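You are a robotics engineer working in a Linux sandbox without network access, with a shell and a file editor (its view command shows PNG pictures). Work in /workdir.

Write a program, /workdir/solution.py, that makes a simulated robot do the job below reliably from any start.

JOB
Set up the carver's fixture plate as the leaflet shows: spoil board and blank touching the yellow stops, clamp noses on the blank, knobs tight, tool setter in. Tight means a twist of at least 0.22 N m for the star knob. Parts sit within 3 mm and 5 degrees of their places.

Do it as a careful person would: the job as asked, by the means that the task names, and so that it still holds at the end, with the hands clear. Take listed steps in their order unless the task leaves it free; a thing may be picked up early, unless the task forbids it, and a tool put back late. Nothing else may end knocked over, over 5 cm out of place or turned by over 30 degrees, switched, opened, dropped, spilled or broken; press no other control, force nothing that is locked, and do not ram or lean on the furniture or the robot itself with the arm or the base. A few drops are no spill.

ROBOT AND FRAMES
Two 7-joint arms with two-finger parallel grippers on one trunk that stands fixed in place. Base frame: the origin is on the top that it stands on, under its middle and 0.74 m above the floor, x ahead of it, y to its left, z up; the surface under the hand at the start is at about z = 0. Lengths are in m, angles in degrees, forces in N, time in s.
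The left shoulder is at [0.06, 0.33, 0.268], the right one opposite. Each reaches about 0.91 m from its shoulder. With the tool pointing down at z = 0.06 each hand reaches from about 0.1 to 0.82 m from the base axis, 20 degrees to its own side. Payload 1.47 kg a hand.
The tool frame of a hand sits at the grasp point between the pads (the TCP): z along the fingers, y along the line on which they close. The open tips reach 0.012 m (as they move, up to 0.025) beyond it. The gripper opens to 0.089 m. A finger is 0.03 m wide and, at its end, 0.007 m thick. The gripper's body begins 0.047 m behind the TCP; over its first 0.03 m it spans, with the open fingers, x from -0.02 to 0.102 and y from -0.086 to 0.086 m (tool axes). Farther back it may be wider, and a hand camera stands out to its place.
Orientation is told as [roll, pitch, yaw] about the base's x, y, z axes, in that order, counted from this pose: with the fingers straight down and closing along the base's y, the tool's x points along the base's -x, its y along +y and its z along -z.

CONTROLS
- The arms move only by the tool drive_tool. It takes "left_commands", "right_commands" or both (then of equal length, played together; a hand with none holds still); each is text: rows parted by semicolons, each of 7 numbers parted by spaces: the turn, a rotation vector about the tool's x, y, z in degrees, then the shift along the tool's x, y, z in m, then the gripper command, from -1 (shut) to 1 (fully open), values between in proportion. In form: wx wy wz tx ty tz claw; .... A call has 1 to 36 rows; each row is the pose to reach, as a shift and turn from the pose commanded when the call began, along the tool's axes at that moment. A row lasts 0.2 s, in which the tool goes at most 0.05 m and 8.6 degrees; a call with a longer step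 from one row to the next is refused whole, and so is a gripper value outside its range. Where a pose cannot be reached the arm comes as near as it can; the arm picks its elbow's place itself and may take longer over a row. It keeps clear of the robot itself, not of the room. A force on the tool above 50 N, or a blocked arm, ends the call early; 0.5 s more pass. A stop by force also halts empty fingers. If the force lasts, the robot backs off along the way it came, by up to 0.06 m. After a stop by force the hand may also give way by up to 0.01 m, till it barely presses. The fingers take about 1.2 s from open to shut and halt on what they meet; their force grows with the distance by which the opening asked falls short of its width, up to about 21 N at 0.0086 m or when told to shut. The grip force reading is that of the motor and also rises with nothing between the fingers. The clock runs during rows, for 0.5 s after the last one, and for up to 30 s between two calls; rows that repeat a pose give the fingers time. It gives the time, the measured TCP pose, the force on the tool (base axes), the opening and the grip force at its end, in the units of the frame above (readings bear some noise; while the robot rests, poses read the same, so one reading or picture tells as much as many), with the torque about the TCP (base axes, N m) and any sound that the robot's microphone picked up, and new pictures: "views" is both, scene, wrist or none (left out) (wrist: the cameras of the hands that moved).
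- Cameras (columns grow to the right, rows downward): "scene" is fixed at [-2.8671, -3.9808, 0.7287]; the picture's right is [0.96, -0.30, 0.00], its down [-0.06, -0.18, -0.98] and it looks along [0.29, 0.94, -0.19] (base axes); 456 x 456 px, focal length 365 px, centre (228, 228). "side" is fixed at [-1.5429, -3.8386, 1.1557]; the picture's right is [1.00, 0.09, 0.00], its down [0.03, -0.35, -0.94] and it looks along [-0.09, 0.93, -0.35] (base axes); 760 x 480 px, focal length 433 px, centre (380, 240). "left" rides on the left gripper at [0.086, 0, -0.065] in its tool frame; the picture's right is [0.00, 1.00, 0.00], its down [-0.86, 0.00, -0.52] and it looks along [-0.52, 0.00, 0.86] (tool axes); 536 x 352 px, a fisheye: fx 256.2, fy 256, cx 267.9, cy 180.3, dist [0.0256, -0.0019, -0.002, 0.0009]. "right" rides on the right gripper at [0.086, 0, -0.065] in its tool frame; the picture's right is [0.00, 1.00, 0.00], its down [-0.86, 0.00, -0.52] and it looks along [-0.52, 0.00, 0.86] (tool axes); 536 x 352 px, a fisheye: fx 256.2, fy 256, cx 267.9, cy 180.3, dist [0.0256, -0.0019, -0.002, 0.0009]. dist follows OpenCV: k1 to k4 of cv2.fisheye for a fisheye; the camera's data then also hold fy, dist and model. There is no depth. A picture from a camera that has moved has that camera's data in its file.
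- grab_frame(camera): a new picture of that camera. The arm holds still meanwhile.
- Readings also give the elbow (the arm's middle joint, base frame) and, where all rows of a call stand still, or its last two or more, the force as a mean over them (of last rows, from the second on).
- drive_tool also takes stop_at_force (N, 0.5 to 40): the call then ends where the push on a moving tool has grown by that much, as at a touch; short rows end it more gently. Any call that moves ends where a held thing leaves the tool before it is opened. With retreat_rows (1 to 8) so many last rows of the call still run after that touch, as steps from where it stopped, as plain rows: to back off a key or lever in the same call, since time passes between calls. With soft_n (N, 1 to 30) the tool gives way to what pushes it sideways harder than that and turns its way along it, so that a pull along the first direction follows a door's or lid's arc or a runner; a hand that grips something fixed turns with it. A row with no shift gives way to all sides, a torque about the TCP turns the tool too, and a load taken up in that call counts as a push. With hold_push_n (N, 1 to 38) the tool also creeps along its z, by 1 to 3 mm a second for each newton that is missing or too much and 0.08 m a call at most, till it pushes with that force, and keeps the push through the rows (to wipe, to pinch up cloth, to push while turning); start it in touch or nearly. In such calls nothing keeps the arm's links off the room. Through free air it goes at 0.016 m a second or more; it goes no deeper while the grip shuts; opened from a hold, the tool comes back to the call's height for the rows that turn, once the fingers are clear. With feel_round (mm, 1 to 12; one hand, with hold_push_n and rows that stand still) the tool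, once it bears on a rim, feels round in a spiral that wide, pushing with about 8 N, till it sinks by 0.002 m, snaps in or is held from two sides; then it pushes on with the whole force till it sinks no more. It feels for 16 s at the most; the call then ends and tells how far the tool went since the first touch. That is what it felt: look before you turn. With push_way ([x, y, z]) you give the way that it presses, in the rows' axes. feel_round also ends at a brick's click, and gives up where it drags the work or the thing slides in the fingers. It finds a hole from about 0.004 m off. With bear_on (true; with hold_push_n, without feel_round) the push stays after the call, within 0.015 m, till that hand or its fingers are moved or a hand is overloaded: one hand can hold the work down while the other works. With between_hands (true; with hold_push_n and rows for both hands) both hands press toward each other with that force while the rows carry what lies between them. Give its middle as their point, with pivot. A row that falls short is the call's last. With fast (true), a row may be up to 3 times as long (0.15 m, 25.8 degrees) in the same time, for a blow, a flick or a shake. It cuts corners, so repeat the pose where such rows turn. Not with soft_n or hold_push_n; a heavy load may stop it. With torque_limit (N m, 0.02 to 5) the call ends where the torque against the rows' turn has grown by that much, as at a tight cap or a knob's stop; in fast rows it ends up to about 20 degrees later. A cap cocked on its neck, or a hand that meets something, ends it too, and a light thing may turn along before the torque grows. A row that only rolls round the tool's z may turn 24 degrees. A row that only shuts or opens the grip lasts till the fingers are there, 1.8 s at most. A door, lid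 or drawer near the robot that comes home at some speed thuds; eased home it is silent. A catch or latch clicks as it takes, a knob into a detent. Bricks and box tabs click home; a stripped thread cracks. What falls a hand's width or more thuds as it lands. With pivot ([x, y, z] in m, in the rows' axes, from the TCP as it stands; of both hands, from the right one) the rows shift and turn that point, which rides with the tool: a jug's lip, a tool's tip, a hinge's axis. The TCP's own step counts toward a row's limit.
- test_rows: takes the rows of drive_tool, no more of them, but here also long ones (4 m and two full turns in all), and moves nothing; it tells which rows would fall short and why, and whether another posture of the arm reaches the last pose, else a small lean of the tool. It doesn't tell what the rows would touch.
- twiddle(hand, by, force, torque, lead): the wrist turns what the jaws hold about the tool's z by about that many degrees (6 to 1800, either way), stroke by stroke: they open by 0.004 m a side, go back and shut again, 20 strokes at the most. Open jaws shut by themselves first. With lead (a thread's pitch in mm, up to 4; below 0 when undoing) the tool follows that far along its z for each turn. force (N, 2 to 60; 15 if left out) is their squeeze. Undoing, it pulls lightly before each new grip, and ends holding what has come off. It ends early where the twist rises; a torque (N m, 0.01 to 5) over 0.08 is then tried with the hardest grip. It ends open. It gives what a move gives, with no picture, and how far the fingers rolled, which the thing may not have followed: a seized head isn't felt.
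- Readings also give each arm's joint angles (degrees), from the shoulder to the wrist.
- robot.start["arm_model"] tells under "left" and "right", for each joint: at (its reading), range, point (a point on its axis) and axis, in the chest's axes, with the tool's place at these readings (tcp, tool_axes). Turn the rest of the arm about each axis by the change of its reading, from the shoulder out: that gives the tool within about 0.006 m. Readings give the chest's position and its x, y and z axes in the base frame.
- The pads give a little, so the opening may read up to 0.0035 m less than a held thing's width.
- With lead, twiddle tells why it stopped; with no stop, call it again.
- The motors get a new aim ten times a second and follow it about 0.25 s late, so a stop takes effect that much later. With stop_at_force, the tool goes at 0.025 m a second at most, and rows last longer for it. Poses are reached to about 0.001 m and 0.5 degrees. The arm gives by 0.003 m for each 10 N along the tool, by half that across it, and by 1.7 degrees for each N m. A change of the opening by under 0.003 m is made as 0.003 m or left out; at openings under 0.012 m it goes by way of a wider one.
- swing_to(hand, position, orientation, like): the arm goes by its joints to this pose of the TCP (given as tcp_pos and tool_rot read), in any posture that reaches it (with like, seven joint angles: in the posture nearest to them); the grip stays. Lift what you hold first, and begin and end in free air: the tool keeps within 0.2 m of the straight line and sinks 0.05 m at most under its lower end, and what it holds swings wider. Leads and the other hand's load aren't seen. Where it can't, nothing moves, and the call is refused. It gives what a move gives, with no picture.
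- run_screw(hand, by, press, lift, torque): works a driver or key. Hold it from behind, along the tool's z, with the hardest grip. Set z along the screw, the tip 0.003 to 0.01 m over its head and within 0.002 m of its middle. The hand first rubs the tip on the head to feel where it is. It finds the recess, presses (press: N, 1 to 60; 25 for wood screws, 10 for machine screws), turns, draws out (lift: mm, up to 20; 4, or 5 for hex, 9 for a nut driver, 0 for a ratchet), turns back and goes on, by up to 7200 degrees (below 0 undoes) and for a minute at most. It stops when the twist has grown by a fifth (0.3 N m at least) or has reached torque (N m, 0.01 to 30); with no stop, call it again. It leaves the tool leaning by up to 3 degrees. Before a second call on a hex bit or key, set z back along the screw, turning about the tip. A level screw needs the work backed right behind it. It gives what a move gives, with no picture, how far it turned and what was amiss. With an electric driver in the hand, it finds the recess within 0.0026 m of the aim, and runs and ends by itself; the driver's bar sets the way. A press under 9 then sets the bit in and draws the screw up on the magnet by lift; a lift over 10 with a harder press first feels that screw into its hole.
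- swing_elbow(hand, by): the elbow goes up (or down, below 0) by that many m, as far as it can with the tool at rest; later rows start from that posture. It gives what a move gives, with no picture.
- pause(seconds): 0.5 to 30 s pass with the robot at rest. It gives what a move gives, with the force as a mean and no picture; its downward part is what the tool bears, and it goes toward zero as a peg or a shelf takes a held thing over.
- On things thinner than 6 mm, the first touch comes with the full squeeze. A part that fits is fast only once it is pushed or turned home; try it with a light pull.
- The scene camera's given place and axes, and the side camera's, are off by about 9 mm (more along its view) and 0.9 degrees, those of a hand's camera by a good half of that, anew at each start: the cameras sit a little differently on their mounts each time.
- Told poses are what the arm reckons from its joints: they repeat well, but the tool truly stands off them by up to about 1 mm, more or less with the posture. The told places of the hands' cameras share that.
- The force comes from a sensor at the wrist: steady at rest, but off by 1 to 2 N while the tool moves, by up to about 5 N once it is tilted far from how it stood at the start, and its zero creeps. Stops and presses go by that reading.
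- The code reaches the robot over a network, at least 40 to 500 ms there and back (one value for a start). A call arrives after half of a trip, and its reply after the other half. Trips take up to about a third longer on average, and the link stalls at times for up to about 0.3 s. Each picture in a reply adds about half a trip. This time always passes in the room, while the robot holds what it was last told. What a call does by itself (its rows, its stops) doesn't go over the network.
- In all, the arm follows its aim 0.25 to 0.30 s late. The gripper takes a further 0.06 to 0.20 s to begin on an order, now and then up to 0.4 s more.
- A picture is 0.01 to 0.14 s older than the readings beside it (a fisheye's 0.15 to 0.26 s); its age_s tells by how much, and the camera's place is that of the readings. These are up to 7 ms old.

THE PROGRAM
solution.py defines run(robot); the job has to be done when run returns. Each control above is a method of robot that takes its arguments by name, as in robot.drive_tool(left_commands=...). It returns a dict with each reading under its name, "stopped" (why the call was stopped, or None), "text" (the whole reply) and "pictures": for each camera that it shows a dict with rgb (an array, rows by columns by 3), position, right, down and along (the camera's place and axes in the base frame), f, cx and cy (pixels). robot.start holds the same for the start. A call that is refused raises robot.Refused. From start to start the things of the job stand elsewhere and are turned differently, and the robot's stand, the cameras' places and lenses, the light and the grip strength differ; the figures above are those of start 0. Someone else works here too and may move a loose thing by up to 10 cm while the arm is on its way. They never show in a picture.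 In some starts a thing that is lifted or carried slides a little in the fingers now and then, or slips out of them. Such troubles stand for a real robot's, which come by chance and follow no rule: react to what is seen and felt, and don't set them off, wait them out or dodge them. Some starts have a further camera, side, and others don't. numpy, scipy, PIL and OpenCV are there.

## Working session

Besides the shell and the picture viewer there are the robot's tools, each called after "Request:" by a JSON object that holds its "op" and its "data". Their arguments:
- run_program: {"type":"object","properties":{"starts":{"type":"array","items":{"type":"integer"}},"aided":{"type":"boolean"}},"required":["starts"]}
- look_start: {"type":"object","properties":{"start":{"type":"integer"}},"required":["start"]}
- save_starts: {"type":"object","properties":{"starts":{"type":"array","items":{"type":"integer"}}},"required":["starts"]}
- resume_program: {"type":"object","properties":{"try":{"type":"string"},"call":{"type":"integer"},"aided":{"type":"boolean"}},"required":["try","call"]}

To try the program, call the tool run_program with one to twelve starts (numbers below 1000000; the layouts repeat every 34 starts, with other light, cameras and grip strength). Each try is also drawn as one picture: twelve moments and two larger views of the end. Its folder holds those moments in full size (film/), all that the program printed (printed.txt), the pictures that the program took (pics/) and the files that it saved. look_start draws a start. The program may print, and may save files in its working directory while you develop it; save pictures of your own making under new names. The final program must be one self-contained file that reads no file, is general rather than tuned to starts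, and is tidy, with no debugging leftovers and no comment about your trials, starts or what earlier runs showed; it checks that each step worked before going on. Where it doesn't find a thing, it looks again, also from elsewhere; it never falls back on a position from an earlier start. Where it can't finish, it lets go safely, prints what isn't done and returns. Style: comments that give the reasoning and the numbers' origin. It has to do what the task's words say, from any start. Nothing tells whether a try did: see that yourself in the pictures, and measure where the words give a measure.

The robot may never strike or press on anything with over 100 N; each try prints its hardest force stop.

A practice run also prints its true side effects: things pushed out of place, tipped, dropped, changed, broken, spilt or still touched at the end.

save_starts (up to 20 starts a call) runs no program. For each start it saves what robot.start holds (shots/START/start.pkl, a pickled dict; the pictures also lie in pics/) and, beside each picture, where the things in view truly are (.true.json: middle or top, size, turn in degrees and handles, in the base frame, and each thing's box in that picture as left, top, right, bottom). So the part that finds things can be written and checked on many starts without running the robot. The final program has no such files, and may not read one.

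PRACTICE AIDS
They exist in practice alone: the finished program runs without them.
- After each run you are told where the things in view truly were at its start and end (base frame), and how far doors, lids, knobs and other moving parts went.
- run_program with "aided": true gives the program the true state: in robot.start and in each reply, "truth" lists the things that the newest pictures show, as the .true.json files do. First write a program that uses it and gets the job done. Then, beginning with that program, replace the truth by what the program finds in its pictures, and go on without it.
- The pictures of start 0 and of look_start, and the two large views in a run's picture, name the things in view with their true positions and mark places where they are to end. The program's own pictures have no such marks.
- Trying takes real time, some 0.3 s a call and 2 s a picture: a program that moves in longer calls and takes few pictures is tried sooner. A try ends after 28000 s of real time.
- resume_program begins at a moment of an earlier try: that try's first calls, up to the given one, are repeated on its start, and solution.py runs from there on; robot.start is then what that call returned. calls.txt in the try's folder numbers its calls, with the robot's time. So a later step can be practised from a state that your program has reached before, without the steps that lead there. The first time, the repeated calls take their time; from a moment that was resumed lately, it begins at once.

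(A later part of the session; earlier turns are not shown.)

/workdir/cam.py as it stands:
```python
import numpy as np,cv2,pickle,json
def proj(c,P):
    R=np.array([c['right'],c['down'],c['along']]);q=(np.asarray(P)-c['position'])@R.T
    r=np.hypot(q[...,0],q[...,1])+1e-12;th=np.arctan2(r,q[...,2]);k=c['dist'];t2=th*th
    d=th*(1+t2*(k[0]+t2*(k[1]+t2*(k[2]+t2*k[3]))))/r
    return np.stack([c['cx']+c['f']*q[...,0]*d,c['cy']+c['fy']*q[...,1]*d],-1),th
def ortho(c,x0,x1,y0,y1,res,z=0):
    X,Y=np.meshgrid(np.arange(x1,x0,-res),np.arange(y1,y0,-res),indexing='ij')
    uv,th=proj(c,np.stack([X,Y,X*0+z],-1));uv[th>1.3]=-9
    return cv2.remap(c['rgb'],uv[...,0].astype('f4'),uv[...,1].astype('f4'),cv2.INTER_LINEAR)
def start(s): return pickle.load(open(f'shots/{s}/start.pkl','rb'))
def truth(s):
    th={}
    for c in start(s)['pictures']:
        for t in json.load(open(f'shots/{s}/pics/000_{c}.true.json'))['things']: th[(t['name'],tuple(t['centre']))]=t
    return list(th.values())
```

```bash
mkdir -p /workdir/src; cd /workdir
cat > src/a_parts.py <<'E'
"""Set up the carver's fixture plate in the leaflet's order.

Stops, spoil board, blank, heel posts, clamps, knobs and tool setter are found with the hand
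cameras by fitting their outlines, carried by whichever arm has room, and seated by touch.
Lengths are in m and angles in degrees unless a name says otherwise; poses are 4 x 4 matrices.
"""
import itertools

import cv2
import numpy as np
from numpy.linalg import inv, norm
from scipy.optimize import least_squares
from scipy.spatial import ConvexHull
from scipy.spatial.transform import Rotation

# ------------------------------------------------------------------------------------ geometry

X, Y, Z = np.eye(3)


class Trouble(Exception):
    """A step did not work out; the message says why."""


def pose(rotation=np.eye(3), position=(0, 0, 0)):
    T = np.eye(4)
    T[:3, :3], T[:3, 3] = rotation, position
    return T


def shift(position):
    return pose(position=position)


def turn(axis, degrees):
    return pose(Rotation.from_rotvec(np.multiply(axis, degrees), degrees=True).as_matrix())


def apply(T, points):
    return np.asarray(points) @ T[:3, :3].T + T[:3, 3]


def unit(v):
    return v / (norm(v, axis=-1, keepdims=True) + 1e-12)


def angle(u, v):
    return np.degrees(np.arccos(np.clip(unit(u) @ unit(v), -1, 1)))


def rotation_between(A, B):
    """Rotation vector (radians, base axes) that takes pose A's axes to pose B's."""
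    return Rotation.from_matrix(B[:3, :3] @ A[:3, :3].T).as_rotvec()


def blend(A, B, share):
    R = Rotation.from_rotvec(share * rotation_between(A, B)).as_matrix() @ A[:3, :3]
    return pose(R, A[:3, 3] + share * (B[:3, 3] - A[:3, 3]))


def ramp(value, low, high):
    return np.clip((value - low) / (high - low), 0, 1)


def lathe(*profile):
    """Corners of a convex turned body, from (radius, height) pairs."""
    a = np.radians(np.arange(0, 360, 15))
    return np.vstack([np.c_[r * np.cos(a), r * np.sin(a), np.full(len(a), z)] for r, z in profile])


def box(low, high):
    return np.array(list(itertools.product(*zip(low, high))))


def slab(length, width, height):
    return box((-length / 2, -width / 2, 0), (length / 2, width / 2, height))


def skin(pieces, spacing=0.004):
    """Points that cover the surfaces of convex pieces, for clearance checks."""
    points = []
    for piece in pieces:
        for a, b, c in piece[ConvexHull(piece).simplices]:
            n = int(max(norm(b - a), norm(c - a), norm(c - b)) / spacing) + 1
            i, j = np.triu_indices(n + 1)
            points.append(a + np.outer(i / n, b - a) + np.outer((j - i) / n, c - a))
    points = np.vstack(points)
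    return points[np.unique(np.round(points / spacing * 1.3), axis=0, return_index=True)[1]]


# ------------------------------------------------------------------------------- the kit's parts
# All sizes are those of the kit, measured from close views with a calibrated hand camera.
# A part's frame has its origin in the middle of its underside and z up as it is fitted.

class Shape:
    """pieces: convex bodies in the part's colour; marks: (corners, facing) in another colour;
    rests: (turn, yaws, rarity) for each way it can lie on a level surface."""

    def __init__(self, name, pieces, rests, marks=(), count=1):
        self.name, self.pieces, self.rests, self.marks, self.count = name, pieces, rests, marks, count
        self.corners = np.vstack(list(pieces) + [corners for corners, _ in marks])
        self.height = self.corners[:, 2].max()
        self.middle = Z * self.height / 2
        self.radius = norm(self.corners - self.middle, axis=1).max()
        self.skin = skin(pieces)

    def resting(self, turned, xy, level):
        """The pose with the given turn, its middle over xy and its lowest point on level."""
        low = apply(turned, self.corners)[:, 2].min()
        return shift([*(np.asarray(xy[:2]) - apply(turned, self.middle)[:2]), level - low]) @ turned


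UPRIGHT, UPSIDE_DOWN, ON_SIDE, ON_END = np.eye(4), turn(X, 180), turn(X, 90), turn(Y, 90)
SPIGOT = 0.013
ROUND_RESTS = [(UPRIGHT, [0], 0), (ON_END, range(0, 360, 20), 0.02), (UPSIDE_DOWN, [0], 0.05)]


def pin_shape(name, radius, height):
    pieces = [lathe((0.0033, 0), (0.0045, 0.002), (0.0045, SPIGOT)), lathe((radius, SPIGOT), (radius, height))]
    return Shape(name, pieces, ROUND_RESTS, count=3)


def board_shape(name, thickness):
    rests = [(UPRIGHT, range(0, 180, 10), 0), (ON_SIDE, range(0, 180, 10), 0.1)]
    return Shape(name, [slab(0.18, 0.056, thickness)], rests)


STOP = pin_shape("yellow stop", 0.008, 0.036)
POST = pin_shape("red heel post", 0.011, 0.041)
SPOIL = board_shape("spoil board", 0.010)
BLANK = board_shape("blank", 0.018)
BLOCK = Shape("post block", [slab(0.17, 0.096, 0.02)], [(UPRIGHT, range(0, 180, 10), 0)])

# The clamp's x points to its bevelled nose; the hole lies off the middle, toward the nose.
CLAMP_HOLE = np.array([0.009, 0, 0])
CLAMP = Shape(
    "strap clamp",
    [np.array([(x, y, z) for y in (-0.012, 0.012)
               for x, z in ((0.041, 0), (0.041, 0.003), (0.028, 0.01), (-0.041, 0.01), (-0.041, 0))])],
    [(UPRIGHT, range(0, 360, 12), 0), (UPSIDE_DOWN, range(0, 360, 12), 0.05),
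     (ON_SIDE, range(0, 360, 12), 0.08), (inv(ON_SIDE), range(0, 360, 12), 0.08)],
    [(lathe((0.0045, 0.01)) + CLAMP_HOLE, Z), (lathe((0.0045, 0)) + CLAMP_HOLE, -Z)], count=3)

# Six lobes round a core, on a brass hub; the first lobe lies on x.
KNOB = Shape(
    "star knob",
    [lathe((0.0145, 0.011), (0.0145, 0.023))]
    + [apply(turn(Z, a), lathe((0.005, 0.011), (0.005, 0.023))[::2] + 0.0125 * X) for a in range(0, 360, 60)],
    [(UPRIGHT, range(0, 60, 15), 0), (UPSIDE_DOWN, range(0, 60, 15), 0.05), (ON_SIDE, range(0, 360, 30), 0.08)],
    [(lathe((0.008, 0), (0.008, 0.011)), -Z)], count=3)

SETTER = Shape("tool setter", [lathe((0.016, 0), (0.016, 0.027))],
               [(UPRIGHT, [0], 0), (ON_END, range(0, 360, 20), 0.05), (UPSIDE_DOWN, [0], 0.08)],
               [(lathe((0.0095, 0.027), (0.0095, 0.031)), Z)])

SHAPES = (STOP, POST, SPOIL, BLANK, BLOCK, CLAMP, KNOB, SETTER)
PINS, BOARDS = (STOP, POST), (SPOIL, BLANK)

# The plate's frame has its origin on the top face, under the blank's middle, with x toward the
# leaflet and y toward the end stop, as the leaflet's view from above has it.
PLATE_TOP = 0.018
PLATE_BODY = box((-0.11, -0.145, -PLATE_TOP), (0.11, 0.145, 0))
STOP_HOLES = [(0, 0.0982), (0.0362, 0.05), (0.0362, -0.05)]
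POST_HOLES = [(0.088, 0), (-0.088, 0.048), (-0.088, -0.048)]
POCKET = (0.07, -0.108)
STUDS = [(0.05, 0), (-0.05, 0.048), (-0.05, -0.048)]
STUD_HEIGHT = 0.045
STUD_BODIES = [lathe((0.004, 0), (0.004, STUD_HEIGHT)) + (*xy, 0) for xy in STUDS]
PLAIN_HOLES = [(0.088, 0.1), (0.088, 0.05), (0.088, -0.05), (-0.04, 0.125), (-0.04, -0.125),
               (-0.088, 0.1), (-0.088, 0), (-0.088, -0.1)]
# Circles to sight on: (middle, outer radius, the part whose colour it has or None for a dark hole).
RINGS = ([(xy, 0.012, STOP) for xy in STOP_HOLES] + [(xy, 0.012, POST) for xy in POST_HOLES]
         + [(POCKET, 0.0233, SETTER)])
CIRCLES = RINGS + [(xy, 0.0049, None) for xy in PLAIN_HOLES]
PLATE_SKIN = skin([PLATE_BODY], 0.006)
STUD_SKIN = skin(STUD_BODIES, 0.003)

# The leaflet leans back on a stand; its frame has its origin in the middle of its foot.
LEAFLET_BODY = np.array([(x, y, z) for y in (-0.21, 0.21) for x, z in ((0, 0), (0.193, 0.265), (0.193, 0))])
LEAFLET_FACES = np.unique(ConvexHull(LEAFLET_BODY).equations.round(6), axis=0)


class Part:
    """One thing on the bench. seated: it has been put in its place on the plate."""

    def __init__(self, shape, T, seated=False):
        self.shape, self.T, self.seated = shape, T, seated
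        self.misfit = 0.0
        self.range = 0.0

    @property
    def middle(self):
        return apply(self.T, self.shape.middle)

    @property
    def lean(self):
        return angle(self.T[:3, 2], Z)

    @property
    def skin(self):
        return apply(self.T, self.shape.skin)


# ------------------------------------------------------------------------------------- the hand

FULL_OPENING = 0.089
PAD_HALF_WIDTH = 0.016
# The tool's axes at zero roll, pitch and yaw, and the camera's nominal mount, both as specified.
TOOL_DOWN = pose(np.diag([-1.0, 1, -1]))
CAMERA_MOUNT = pose(np.array([Y, unit(np.array([-0.856, 0, -0.517])), unit(np.array([-0.517, 0, 0.856]))]).T,
                    (0.086, 0, -0.065))


def tip_reach(opening):
    """How far the tips stand beyond the TCP: they swing on links of 55 mm (from touching a top)."""
    return np.sqrt(0.055 ** 2 - ((opening - 0.017) / 2) ** 2) - 0.0296


def hand_boxes(opening):
    """The gripper as (low, high) boxes in its tool frame, sized from the other hand's pictures."""
    w, tip = opening / 2, tip_reach(opening)
    finger = [((-PAD_HALF_WIDTH, w, tip - 0.04), (PAD_HALF_WIDTH, w + 0.007, tip)),
              ((-0.009, w, tip - 0.042), (0.009, w + 0.0135, tip - 0.007)),
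              ((-0.015, w - 0.004, tip - 0.058), (0.015, w + 0.025, tip - 0.04)),
              ((-0.015, 0.02, tip - 0.1), (0.015, min(w + 0.05, 0.087), tip - 0.058))]
    mirrored = [((a[0], -b[1], a[2]), (b[0], -a[1], b[2])) for a, b in finger]
    body = [((-0.024, -0.054, -0.08), (0.034, 0.054, -0.047)),
            ((-0.036, -0.054, -0.17), (0.038, 0.054, -0.08)),
            ((-0.057, -0.02, -0.125), (-0.03, 0.02, -0.078)),
            ((0.035, -0.01, -0.127), (0.08, 0.01, -0.088)),
            ((0.074, -0.016, -0.1), (0.11, 0.016, -0.062))]
    return np.array(finger + mirrored + body)


def hand_corners(opening):
    return np.vstack([box(low, high) for low, high in hand_boxes(opening)])


def box_distance(boxes, points):
    """Distance of each point from the nearest box, below zero inside."""
    d = np.maximum(boxes[:, None, 0] - points, points - boxes[:, None, 1])
    return (norm(np.maximum(d, 0), axis=2) + np.minimum(d.max(2), 0)).min(0)


def tool_pose(position, yaw, pitch=0):
    return shift(position) @ turn(Z, yaw) @ turn(Y, pitch) @ TOOL_DOWN


E
cat > src/b_vision.py <<'E'
# --------------------------------------------------------------------------------------- seeing

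def sample(image, uv):
    uv = uv.astype(np.float32)
    flat = uv.reshape(len(uv), -1, 2)
    out = cv2.remap(image, flat[..., 0], flat[..., 1], cv2.INTER_LINEAR, borderMode=cv2.BORDER_REPLICATE)
    return out.reshape(uv.shape[:-1] + image.shape[2:])


def chroma(rgb):
    """Log ratios red/green and green/blue, which shade leaves alone, and log brightness."""
    log = np.log(cv2.GaussianBlur(rgb.astype(np.float32), (0, 0), 0.8) + 3)
    return log[..., 0] - log[..., 1], log[..., 1] - log[..., 2], log[..., 1]


def bench_tint(rgb):
    """The bench's colour ratios in a wide view, which cancel the camera's colour cast.

    Nearly all of such a view is grey or the yellower bench, so the two are split on green/blue.
    """
    a, b, light = chroma(rgb)
    pale = (abs(a - 0.1) < 0.3) & (abs(b - 0.12) < 0.33) & (light > np.log(60))
    a, b = a[pale], b[pale]
    split = np.percentile(b, [5, 95]).mean()
    for _ in range(6):
        split = (np.median(b[b > split]) + np.median(b[b <= split])) / 2
    return np.median(a[b > split]), np.median(b[b > split])


class View:
    """A hand camera's picture, with the pose of the tool that it rode on."""

    def __init__(self, picture, tool, mount, tint, opening):
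        self.rgb = np.asarray(picture["rgb"])
        self.focal = np.array([picture["f"], picture.get("fy", picture["f"])])
        self.centre = np.array([picture["cx"], picture["cy"]])
        self.dist = np.asarray(picture["dist"])
        self.tool, self.opening = tool, opening
        self.set_mount(mount)
        a, b, self.light = chroma(self.rgb)
        self.a, self.b = a - tint[0], b - tint[1]
        # Blur mixes light linearly, so edges are located in gamma-free values.
        self.linear = cv2.GaussianBlur((self.rgb.astype(np.float32) / 255) ** 2.2, (0, 0), 0.5)
        # The lens draws a circle of about 280 px; outside it the picture is black.
        v, u = np.indices(self.a.shape)
        self.framed = np.hypot(u - self.centre[0], v - self.centre[1]) < 1.03 * self.focal[0]
        self.framed[:2] = self.framed[-2:] = self.framed[:, :2] = self.framed[:, -2:] = False
        self.clear = self.framed.copy()
        self.on_bench = self.framed.copy()
        self.painted = {}
        self.masks = {}

    def set_mount(self, mount):
        self.T = self.tool @ mount
        self.eye = self.T[:3, 3]

    def local(self, points):
        return (np.asarray(points) - self.eye) @ self.T[:3, :3]

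    def lens(self, local):
        r = np.hypot(local[..., 0], local[..., 1]) + 1e-12
        theta = np.minimum(np.arctan2(r, local[..., 2]), 1.6)
        bent = theta * np.polyval([*self.dist[::-1], 1], theta ** 2)
        return self.centre + self.focal * local[..., :2] * (bent / r)[..., None]

    def project(self, points):
        return self.lens(self.local(points))

    def ground(self, uv, level):
        """Where the rays through pixels meet a level plane; rays that miss it end far away."""
        d = (np.asarray(uv) - self.centre) / self.focal
        bent = theta = norm(d, axis=-1, keepdims=True) + 1e-12
        for _ in range(4):
            theta = bent / np.polyval([*self.dist[::-1], 1], theta ** 2)
        ray = np.concatenate([d / bent * np.sin(theta), np.cos(theta)], -1) @ self.T[:3, :3].T
        return self.eye + ray * (level - self.eye[2]) / np.minimum(ray[..., 2:], -1e-3)

    def at(self, mask, uv):
        """A mask's values at pixels, False outside the picture."""
        u, v = np.round(uv[..., 0]).astype(int), np.round(uv[..., 1]).astype(int)
        inside = (u >= 0) & (u < mask.shape[1]) & (v >= 0) & (v < mask.shape[0])
        return inside & mask[v * inside, u * inside]

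    def cover(self, bodies, grow=0):
        """The pixels that convex bodies (corners in the base frame) cover."""
        mask = np.zeros(self.a.shape, np.uint8)
        for corners in bodies:
            local = self.local(corners)
            if local[:, 2].max() < 0.005:
                continue
            local[:, 2] = np.maximum(local[:, 2], 0.005)
            rim = local[cv2.convexHull((local[:, :2] / local[:, 2:]).astype(np.float32), returnPoints=False)[:, 0]]
            # Straight edges bend in a fisheye, so each is drawn in pieces.
            t = np.linspace(0, 1, 2 + 60 // len(rim), endpoint=False)[:, None]
            rim = (rim[:, None] * (1 - t) + np.roll(rim, -1, 0)[:, None] * t).reshape(-1, 3)
            cv2.fillPoly(mask, [np.round(self.lens(rim) * 8).astype(np.int32)], 1, shift=3)
        if grow:
            mask = cv2.dilate(mask, cv2.getStructuringElement(cv2.MORPH_ELLIPSE, (2 * grow + 1,) * 2))
        return mask > 0

    def mask(self, shape):
        """How much each pixel looks like the shape's colour, from 0 to 1.

        The limits lie between the parts' typical ratios against the bench: yellow (0.2, 1.4),
        red (1.3, -0.1), blue (-0.6, -0.8), green (-0.85, 0.35), any grey (-0.1, -0.25), and lean
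        toward grey because glare pales the colours.
        """
        if shape not in self.masks:
            a, b = self.a, self.b
            if shape is STOP:
                m = ramp(b - 0.6 * np.maximum(a, 0), 0.3, 0.55) * ramp(a, -0.35, -0.2) * ramp(a, 0.7, 0.5)
            elif shape is POST:
                m = ramp(a - 0.8 * b, 0.35, 0.6) * ramp(a, 0.22, 0.38)
            elif shape is CLAMP:
                m = ramp(-a - b, 0.55, 0.8) * ramp(-b, 0.33, 0.45)
            elif shape is SETTER:
                m = ramp(b - a, 0.08, 0.28) * ramp(-a, 0.1, 0.24)
            elif shape is KNOB:
                m = self.knob_mask()
            else:
                m = self.wood_mask(shape)
            self.masks[shape] = m.astype(np.float32)
        return self.masks[shape]

    def knob_mask(self):
        """A knob is colourless and darker than what lies round it; in glare only a little darker."""
        small = cv2.resize(self.light, None, fx=0.25, fy=0.25, interpolation=cv2.INTER_AREA)
        around = cv2.morphologyEx(small, cv2.MORPH_CLOSE, np.ones((25, 25), np.uint8))
        darker = cv2.resize(around, self.light.shape[::-1]) - self.light
        grey = ramp(np.hypot(self.a + 0.09, self.b + 0.25), 0.26, 0.16)
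        on_bench = ramp(darker, 0.12, 0.3) * ramp(-self.b, 0.09, 0.17) * self.on_bench
        return grey * np.maximum(ramp(darker, 0.55, 0.85), on_bench)

    def wood_mask(self, shape):
        """The three woods are all redder than the bench and differ in how yellow they are."""
        a, b = cv2.GaussianBlur(self.a, (0, 0), 0.8), cv2.GaussianBlur(self.b, (0, 0), 0.8)
        wood = ramp(a - 0.25 * b, 0.05, 0.11) * ramp(a, 0.6, 0.45) * ramp(b, 0.6, 0.45)
        low, high = {BLANK: (-0.3, 0.04), SPOIL: (0.02, 0.175), BLOCK: (0.155, 0.7)}[shape]
        return wood * ramp(b, low - 0.03, low + 0.03) * ramp(b, high + 0.03, high - 0.03)

    def edges(self, shape, uv, normal, search):
        """How far along each outward normal the shape's colour ends (px), and where it does."""
        steps = np.arange(-search - 3, search + 3.1, 0.5)
        along = uv[:, None] + normal[:, None] * steps[:, None]
        profile = sample(self.mask(shape) if shape else -self.light / 0.6, along)
        total = np.cumsum(profile, 1)
        k = np.arange(6, len(steps) - 6)
        drop = (total[:, k - 1] - total[:, k - 5] - total[:, k + 4] + total[:, k]) / 4
        best = (drop - 0.15 * abs(steps[k]) / search).argmax(1)
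        offset, found = steps[k][best], drop[np.arange(len(uv)), best] > 0.5
        # The true edge lies where the colour is half way from the inside's to the outside's.
        for _ in range(2):
            across = offset[:, None] + np.linspace(-2.5, 2.5, 11)
            colours = sample(self.linear, uv[:, None] + normal[:, None] * across[..., None])
            span = colours[:, :1] - colours[:, -1:]
            share = ((colours - colours[:, -1:]) * span).sum(2) / ((span ** 2).sum(2) + 1e-9)
            share = np.clip(share, 0, 1)
            offset = offset + np.clip(0.5 * (share.sum(1) - 0.5) - 2.5, -1, 1)
        return offset, found

    def outline(self, shape, T):
        """Points (part frame) on the visible outline, their pixels and their outward normals."""
        local = [self.local(apply(T, piece)) for piece in shape.pieces]
        flat = [self.focal * p[:, :2] / np.maximum(p[:, 2:], 0.01) for p in local]
        hulls = [cv2.convexHull(p.astype(np.float32), returnPoints=False)[:, 0] for p in flat]
        rims = [p[hull] for p, hull in zip(flat, hulls)]
        sides = [np.roll(rim, -1, 0) - rim for rim in rims]
        points, ahead = [], []
        for n, (piece, hull) in enumerate(zip(shape.pieces, hulls)):
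            ends = np.r_[0, np.cumsum(norm(sides[n], axis=1))]
            spots = np.arange(0.5, ends[-1], max(1.5, ends[-1] / 250))
            i = np.searchsorted(ends, spots) - 1
            t = ((spots - ends[i]) / (ends[i + 1] - ends[i]))[:, None]
            spot, free = rims[n][i] + t * sides[n][i], np.ones(len(i), bool)
            for m in set(range(len(rims))) - {n}:
                outward = unit(sides[m])[:, ::-1] * (1, -1)
                free &= ((spot[:, None] - rims[m]) * outward).sum(2).max(1) > 0.7
            start, end = piece[hull[i]], piece[np.roll(hull, -1)[i]]
            points.append((start + t * (end - start))[free])
            ahead.append((start + t * (end - start) + 0.0005 * unit(end - start))[free])
        points = np.vstack(points)
        uv = self.project(apply(T, points))
        normal = unit(self.project(apply(T, np.vstack(ahead))) - uv)[:, ::-1] * (1, -1)
        seen = self.at(self.usable(shape), uv)
        return points[seen], uv[seen], normal[seen], seen.mean() if len(seen) else 0

    def usable(self, shape):
        """Pixels that are neither hidden nor painted in the shape's colour."""
        return self.clear & ~self.painted[shape] if shape in self.painted else self.clear

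    def silhouette(self, shape, T):
        """The shape's own colour as a small 0/1 picture, and that picture's top left pixel."""
        rims = [self.project(apply(T, piece)) for piece in shape.pieces]
        if shape.radius > 0.08:
            rims = [self.project(apply(T, shape.skin[::7]))]
        origin = np.floor(np.vstack(rims).min(0)).astype(int)
        size = np.ceil(np.vstack(rims).max(0)).astype(int) - origin + 1
        image = np.zeros(size[::-1], np.float32)
        sight = unit(self.eye - apply(T, shape.middle))
        marks = [self.project(apply(T, c)) for c, facing in shape.marks if sight @ T[:3, :3] @ facing > 0.15]
        for value, group in ((1, rims), (0, marks)):
            for rim in group:
                cv2.fillConvexPoly(image, cv2.convexHull(np.round((rim - origin) * 8).astype(np.int32)), value, shift=3)
        return image, origin

    def agreement(self, shape, T):
        """Shares of the silhouette that are in plain sight, and of those that have the colour."""
        image, origin = self.silhouette(shape, T)
        uv = np.argwhere(image > 0)[:, ::-1] + origin
        uv = uv[self.at(self.usable(shape), uv)]
        return len(uv) / max(image.sum(), 1), self.mask(shape)[uv[:, 1], uv[:, 0]].mean() if len(uv) else 0.0


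# How far a pose may stray from its first guess: shifts along, then turns (radians) about x, y, z.
RESTING = np.array([0.05, 0.05, 0.0003, 0.004, 0.004, 0.5])
ANYHOW = np.array([0.05, 0.05, 0.006, 0.3, 0.3, 0.5])


def fit(shape, guess, views, leeway=RESTING, axes=np.eye(3), searches=(8, 5, 3, 3)):
    """Move a pose until the shape's outline lies on the edges in the views.

    Returns the pose and its misfit: 0 if every outline point has an edge on it, 1 if none has
    one within 1.5 px. Each view gets a free outline width, as blur fattens or thins a shape.
    """
    T, state = guess, np.zeros(6 + len(views))
    pivot = apply(guess, shape.middle)
    prior = np.r_[leeway, [0.3] * len(views)] ** -2.0
    for search in (*searches, None):
        rows, gaps, total = [], [], 0
        for n, view in enumerate(views):
            points, uv, normal, _ = view.outline(shape, T)
            if len(points) < 8:
                continue
            offset, found = view.edges(shape, uv, normal, search or 3)
            total += len(points)
            world, uv, normal = apply(T, points[found]), uv[found], normal[found]
            moves = [*axes.T, *(np.cross(axis, world - apply(T, shape.middle)) for axis in axes.T)]
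            slopes = [((view.project(world + 1e-5 * move) - uv) * normal).sum(1) / 1e-5 for move in moves]
            rows.append(np.c_[np.transpose(slopes), np.tile(np.eye(len(views))[n], (len(uv), 1))])
            gaps.append(offset[found] - state[6 + n])
        if not rows:
            return T, 1.0
        rows, gaps = np.vstack(rows), np.concatenate(gaps)
        if search is None:
            return T, 1 - np.maximum(1 - (gaps / 1.5) ** 2, 0).sum() / total
        step = np.zeros(len(state))
        for scale in (search, search / 2, search / 4, search / 5):
            # Neighbouring edge points err together, so each counts as if it were good to 1 px only.
            weight = 1 / (1 + ((gaps - rows @ step) / scale) ** 2) ** 2
            step = np.linalg.solve(rows.T * weight @ rows + np.diag(prior), rows.T @ (weight * gaps) - prior * state)
        state += step
        T = (shift(pivot + axes @ state[:3]) @ pose(Rotation.from_rotvec(axes @ state[3:6]).as_matrix())
             @ shift(-pivot) @ guess)


def blobs(mask, least):
    """(pixels, middle) of each patch of a mask that is at least so large, the largest first."""
    count, labels, stats, middles = cv2.connectedComponentsWithStats(mask.astype(np.uint8))
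    order = 1 + np.argsort(-stats[1:, cv2.CC_STAT_AREA])
    return [(labels == k, middles[k]) for k in order if stats[k, cv2.CC_STAT_AREA] >= least]


def explain(view, shape, patch, level):
    """The resting pose on a level that best accounts for a patch of colour, as a Part."""
    pixels = np.argwhere(patch)[:, ::-1]
    low, high = pixels.min(0), pixels.max(0)
    rim = int(1.3 * shape.radius * view.focal[0] / norm(view.ground(pixels.mean(0), level) - view.eye)) + 4
    # A covered pixel counts +1 if it belongs to the patch, -1 if it has another colour, 0 if hidden.
    evidence = np.where(patch, 1, np.minimum(2 * view.mask(shape) - 1, 0)) * view.usable(shape)
    evidence = np.pad(evidence.astype(np.float32), rim)[low[1]:high[1] + 2 * rim + 1, low[0]:high[0] + 2 * rim + 1]
    guesses = []
    for turned, yaws, rarity in shape.rests:
        for yaw in yaws:
            rest = turn(Z, yaw) @ turned
            height = apply(shape.resting(rest, (0, 0), level), shape.middle)[2]
            spot = view.ground(pixels.mean(0), height)
            image, origin = view.silhouette(shape, shape.resting(rest, spot, level))
            if (np.array(image.shape) > evidence.shape).any():
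                continue
            _, score, _, corner = cv2.minMaxLoc(cv2.matchTemplate(evidence, image, cv2.TM_CCORR))
            spot = view.ground(pixels.mean(0) + low - rim + corner - origin, height)
            guesses.append((score * (1 - rarity), rarity, shape.resting(rest, spot, level)))
    guesses.sort(key=lambda guess: -guess[0])
    tried, best = [], None
    for score, rarity, T in guesses:
        if len(tried) == 4 or score < 0.8 * guesses[0][0] or score <= 0:
            break
        if any(norm(rotation_between(T, other)) < 0.5 for other in tried):
            continue
        tried.append(T)
        T, misfit = fit(shape, T, [view])
        if shape is CLAMP:
            misfit += hole_doubt(view, T)
        if best is None or misfit + rarity < best[0]:
            best = (misfit + rarity, misfit, T)
    if best is None:
        return None
    part = Part(shape, best[2])
    part.misfit, part.range = best[1], norm(part.middle - view.eye)
    return part


def hole_doubt(view, T):
    """A clamp's outline is nearly the same both ways round; the dark hole tells its nose end."""
    if abs(T[2, 2]) < 0.7:
        return 0.0
    face = lathe((0.002, 0.01 * (T[2, 2] > 0)))
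    hole, other = (view.project(apply(T, face + sign * CLAMP_HOLE)) for sign in (1, -1))
    blue = view.light + np.log(view.mask(CLAMP) + 0.3)
    return 0.3 * ramp(sample(blue, hole).mean() - sample(blue, other).mean(), -0.1, 0.2)


def sight_circle(view, plate, xy, radius, shape):
    """The pixel of the middle of a ring or hole on the plate, or None if its rim isn't all seen."""
    spokes = lathe((1, 0))
    centre = np.array([*xy, 0.0])
    for search in (5, 2):
        rim = centre + radius * spokes
        uv = view.project(apply(plate, rim))
        outward = view.project(apply(plate, rim + 0.001 * spokes)) - uv
        if not view.at(view.clear, uv).all():
            return None
        offset, found = view.edges(shape, uv, unit(outward), search)
        grown = 0.001 * offset / norm(outward, axis=1)
        for limit in (0.003, 0.001, 0.0005):
            if found.sum() < 19:
                return None
            terms = np.c_[spokes[:, :2], np.ones(len(spokes))]
            change = np.linalg.lstsq(terms[found], grown[found], rcond=None)[0]
            found &= abs(grown - terms @ change) < limit
        centre[:2] += change[:2]
    return view.project(apply(plate, centre)) if found.sum() >= 19 and abs(change[2]) < 0.0012 else None


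def find_plate(views):
    """A rough pose of the plate from its pattern of coloured rings, or None."""
    marks = [(shape, view.ground(middle, PLATE_TOP)[:2]) for view in views for shape in (STOP, POST, SETTER)
             for _, middle in blobs((view.mask(shape) > 0.5) & view.clear, 20)]
    if not marks:
        return None
    spots = np.array([spot for _, spot in marks])
    rings = np.array([xy for xy, _, _ in RINGS])
    alike = np.array([[shape is colour for shape, _ in marks] for _, _, colour in RINGS])
    best = (4.0, None)
    for (i, m), (j, n) in itertools.combinations(np.argwhere(alike), 2):
        drawn, seen = rings[j] - rings[i], spots[n] - spots[m]
        if i == j or abs(norm(drawn) - norm(seen)) > 0.012:
            continue
        T = turn(Z, np.degrees(np.arctan2(seen[1], seen[0]) - np.arctan2(drawn[1], drawn[0])))
        T[:3, 3] = [*((spots[m] + spots[n] - T[:2, :2] @ (rings[i] + rings[j])) / 2), PLATE_TOP]
        gaps = norm((rings @ T[:2, :2].T + T[:2, 3])[:, None] - spots, axis=2) + ~alike
        score = np.maximum(1 - (gaps.min(1) / 0.015) ** 2, 0).sum()
        if score > best[0]:
            best = (score, T)
    return best[1]


def calibrate(views, plate):
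    """The camera's true mount and the plate's pose, from views with the wrist turned in between.

    A mount error turns with the wrist while the plate stays put, which tells the two apart; the
    rings' known spacing gives the camera's height. Returns the mount, the plate and the rms (px).
    """
    def unpack(v):
        return (CAMERA_MOUNT @ pose(Rotation.from_rotvec(v[3:6]).as_matrix(), v[:3]),
                shift([v[6], v[7], 0]) @ plate @ turn(Z, np.degrees(v[8])))

    def gaps(v):
        mount, found = unpack(v)
        for view in views:
            view.set_mount(mount)
        errors = [view.project(apply(found, [*xy, 0])) - uv for view, xy, uv in sightings]
        return np.r_[np.ravel(errors), v[:3] / 0.01, v[3:6] / 0.02]

    sightings, v = [], np.zeros(9)
    for view in views:
        rough = find_plate([view])
        if rough is not None:
            sightings += [(view, xy, uv) for xy, radius, shape in RINGS
                          if (uv := sight_circle(view, rough, xy, radius, shape)) is not None]
    for _ in range(3):
        if len(sightings) < 12:
            return None, None, np.inf
        result = least_squares(gaps, v, x_scale=0.001, loss="soft_l1", f_scale=0.4)
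        v, errors = result.x, gaps(result.x)[:-6]
        sightings = [(view, xy, uv) for view in views for xy, radius, shape in CIRCLES
                     if (uv := sight_circle(view, unpack(v)[1], xy, radius, shape)) is not None]
    return *unpack(v), np.sqrt(np.mean(errors ** 2))


def plate_seen_from(view, plate, near):
    """The plate as this one view has it, best near a point: cancels the arm's posture error."""
    rows, gaps = [], []
    for xy, radius, shape in CIRCLES:
        uv = sight_circle(view, plate, xy, radius, shape)
        if uv is not None:
            spot = apply(plate, [*xy, 0])
            error = 0.2 + 4 * norm((spot - near)[:2])
            rows.append((view.project(spot + 1e-4 * np.eye(3)) - view.project(spot)).T / 1e-4 / error)
            gaps.append((uv - view.project(spot)) / error)
    if len(rows) < 2:
        return plate
    rows, gaps = np.vstack(rows), np.concatenate(gaps)
    # The arm is told to within about 1 mm, and most of that is already in its own calibration.
    move = least_squares(lambda d: np.r_[rows @ d - gaps, d / (0.001, 0.001, 0.0005)], np.zeros(3),
                         x_scale=0.001, loss="soft_l1").x
    return shift(move) @ plate


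def bench_share(views, points):
    """For points on the bench's level: how often they have its colour, and how often they are seen."""
    hits, seen = 0, 0
    for view in views:
        uv = view.project(points)
        visible = view.at(view.clear, uv)
        hits = hits + (visible & view.at((abs(view.a) < 0.11) & (abs(view.b) < 0.125), uv))
        seen = seen + visible
    return hits, seen


def bench_edge(views, start, direction, across):
    """How far from start the bench's colour reaches along a direction, over a strip across it."""
    steps = np.arange(0, 0.9, 0.005)
    points = start + steps[:, None, None] * direction + across[:, None] * np.cross(Z, direction)
    hits, seen = bench_share(views, points)
    on_bench = np.flatnonzero(hits.sum(1) > 0.3 * seen.sum(1) + 3)
    if not len(on_bench) or seen[on_bench[-1] + 1:on_bench[-1] + 8].sum() < 20:
        return None
    return steps[on_bench[-1]]


def find_leaflet(views, plate):
    """The leaflet's pose: bench colour lies just outside its foot and lower sides, none inside."""
    foot, side = np.linspace(-0.205, 0.205, 30), np.linspace(0.005, 0.1, 10)
    slope = unit(LEAFLET_BODY[1] - LEAFLET_BODY[0])

    def border(inset):
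        return np.vstack([np.outer(foot, Y) + inset * (slope if inset > 0 else X)]
                         + [np.outer(side, slope) + sign * (0.21 - inset) * Y for sign in (1, -1)])

    best = plate @ shift([0.19, 0, -PLATE_TOP])
    for inset, reach, swing, count in ((0.02, 0.14, 6, 15), (0.008, 0.024, 3, 9), (0.003, 0.006, 1, 7)):
        steps = np.linspace(-reach, reach, count)
        poses = [best @ shift([x, y, 0]) @ turn(Z, a) for x in steps for y in steps for a in np.linspace(-swing, swing, 5)]
        inside, outside = (np.array([apply(T, points) for T in poses]) for points in (border(inset), border(-inset)))
        scores = bench_share(views, outside)[0].sum(1) - 2 * bench_share(views, inside)[0].sum(1)
        best = poses[scores.argmax()]
    return best


E
cat > t3.py <<'E'
exec(open('src/a_parts.py').read()+open('src/b_vision.py').read())
import cam,time
for s in range(34):
    d=cam.start(s);vs=[];t0=time.time()
    for h in('left','right'):
        T=pose(Rotation.from_euler('xyz',d[h+'_tool_rot'],degrees=True).as_matrix(),d[h+'_tcp_pos'])@TOOL_DOWN
        v=View(d['pictures'][h],T,CAMERA_MOUNT,bench_tint(d['pictures'][h]['rgb']),.089)
        v.clear&=~v.cover([apply(T,box(*b)) for b in hand_boxes(.089)[:9]],4);vs.append(v)
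    P=find_plate(vs)
    if P is None: print(s,'none');continue
    o=P[:3,3]*[1,1,0]
    e=[bench_edge(vs,o,Y,np.linspace(-.15,.3,40)),bench_edge(vs,o,-Y,np.linspace(-.3,.15,40)),bench_edge(vs,o,X,np.r_[np.linspace(-.5,-.3,20),np.linspace(.3,.5,20)])]
    L=find_leaflet(vs,P);c=apply(L,[.0965,0,0]);t=[(t['centre'][:2],t['yaw']+90) for t in cam.truth(s) if t['name']=='leaflet']
    print(s,P[:2,3].round(3),round(np.degrees(np.arctan2(P[1,0],P[0,0])),1),[x and round(float(x),3) for x in e],c[:2].round(3),round(np.degrees(np.arctan2(L[1,0],L[0,0])),1),t,round(time.time()-t0,1))
E
python3 t3.py
```

```text
0 [ 0.33  -0.105] -0.4 [0.61, 0.59, 0.42] [ 0.59  -0.146] 0.1 [([0.581, -0.148], -1.0)] 0.2
1 [ 0.336 -0.   ] -0.7 [0.595, 0.61, 0.42] [ 0.632 -0.025] 1.3 [] 0.1
2 [0.328 0.195] 0.7 [0.6, 0.59, 0.42] [0.627 0.087] 2.7 [([0.624, 0.091], 2.0)] 0.1
3 [ 0.335 -0.01 ] -0.1 [0.61, None, 0.41] [ 0.617 -0.149] 1.9 [] 0.1
4 [ 0.328 -0.103] -0.3 [0.6, 0.595, 0.42] [ 0.622 -0.193] -1.3 [] 0.1
5 [0.335 0.193] 0.3 [0.61, 0.605, 0.43] [0.635 0.199] 2.3 [([0.629, 0.207], 1.0)] 0.1
6 [0.332 0.193] -0.0 [0.6, 0.675, 0.42] [0.62  0.141] -2.5 [([0.615, 0.147], -3.0)] 0.1
7 [ 0.335 -0.005] 0.4 [0.6, None, 0.41] [ 0.622 -0.056] -1.1 [([0.613, -0.046], -1.0)] 0.1
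8 [0.332 0.001] 0.0 [0.6, 0.58, 0.42] [ 0.615 -0.117] 3.5 [([0.609, -0.108], 3.0)] 0.1
9 none
10 [ 0.334 -0.097] -3.2 [0.595, None, 0.42] [ 0.632 -0.139] 2.3 [([0.623, -0.14], 2.0)] 0.1
11 [0.289 0.146] -0.2 [0.6, 0.655, 0.41] [0.579 0.116] -0.7 [] 0.1
12 [0.284 0.045] 0.0 [0.6, 0.54, 0.415] [0.586 0.037] 1.5 [([0.581, 0.045], 1.0)] 0.1
13 [ 0.333 -0.104] 0.2 [0.59, 0.665, 0.415] [ 0.617 -0.16 ] -0.3 [([0.609, -0.157], -1.0)] 0.1
14 [ 0.336 -0.007] -0.3 [0.59, 0.585, 0.415] [ 0.641 -0.057] -0.3 [([0.633, -0.051], 0.0)] 0.1
15 [0.337 0.2  ] -1.5 [0.585, 0.59, 0.41] [0.624 0.102] -3.0 [([0.62, 0.103], -3.0)] 0.1
16 [ 0.33  -0.098] 0.6 [0.595, 0.585, 0.41] [ 0.624 -0.171] -2.9 [([0.619, -0.165], -3.0)] 0.1
17 [ 0.33  -0.106] -0.0 [0.625, 0.6, 0.42] [ 0.623 -0.133] -0.5 [([0.622, -0.132], 0.0)] 0.1
18 [ 0.288 -0.052] 0.1 [0.595, 0.57, 0.41] [ 0.591 -0.082] -0.4 [] 0.1
19 none
20 [ 0.332 -0.104] 0.2 [0.6, 0.6, 0.42] [ 0.622 -0.158] 0.7 [] 0.1
21 [ 0.335 -0.102] 0.2 [0.6, 0.595, 0.415] [ 0.628 -0.187] 0.7 [] 0.1
22 [ 0.338 -0.106] -0.1 [0.605, 0.595, 0.415] [ 0.634 -0.073] -0.6 [] 0.1
23 [0.334 0.006] -0.1 [0.6, 0.6, 0.42] [ 0.626 -0.025] -0.1 [] 0.1
24 [0.324 0.098] 2.1 [0.59, 0.585, 0.42] [0.622 0.052] -0.4 [([0.622, 0.068], 0.0)] 0.1
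25 [0.331 0.056] 0.2 [0.6, 0.54, 0.41] [ 0.634 -0.024] -0.8 [([0.629, -0.028], -1.0)] 0.1
26 [0.334 0.101] -0.4 [0.595, 0.655, 0.405] [0.63  0.065] 1.1 [] 0.1
27 [0.281 0.003] -0.3 [0.595, 0.575, 0.415] [ 0.567 -0.058] 1.2 [([0.566, -0.056], 2.0)] 0.1
28 [ 0.34 -0.11] -0.7 [0.6, 0.58, 0.4] [ 0.625 -0.207] -4.7 [([0.61, -0.195], -4.0)] 0.1
29 [ 0.329 -0.1  ] -0.2 [0.595, 0.6, 0.42] [ 0.623 -0.095] 1.3 [] 0.1
30 [ 0.331 -0.005] 0.5 [0.595, 0.61, 0.415] [ 0.638 -0.027] -1.0 [] 0.1
31 [0.335 0.194] 0.0 [0.605, 0.605, 0.415] [0.609 0.145] -3.0 [([0.602, 0.141], -3.0)] 0.1
32 [0.333 0.2  ] 0.1 [0.595, 0.6, 0.415] [0.628 0.167] -0.9 [([0.622, 0.168], 0.0)] 0.1
33 [0.331 0.1  ] -0.6 [0.59, 0.575, 0.415] [0.629 0.052] 0.4 [([0.627, 0.068], 0.0)] 0.1
```

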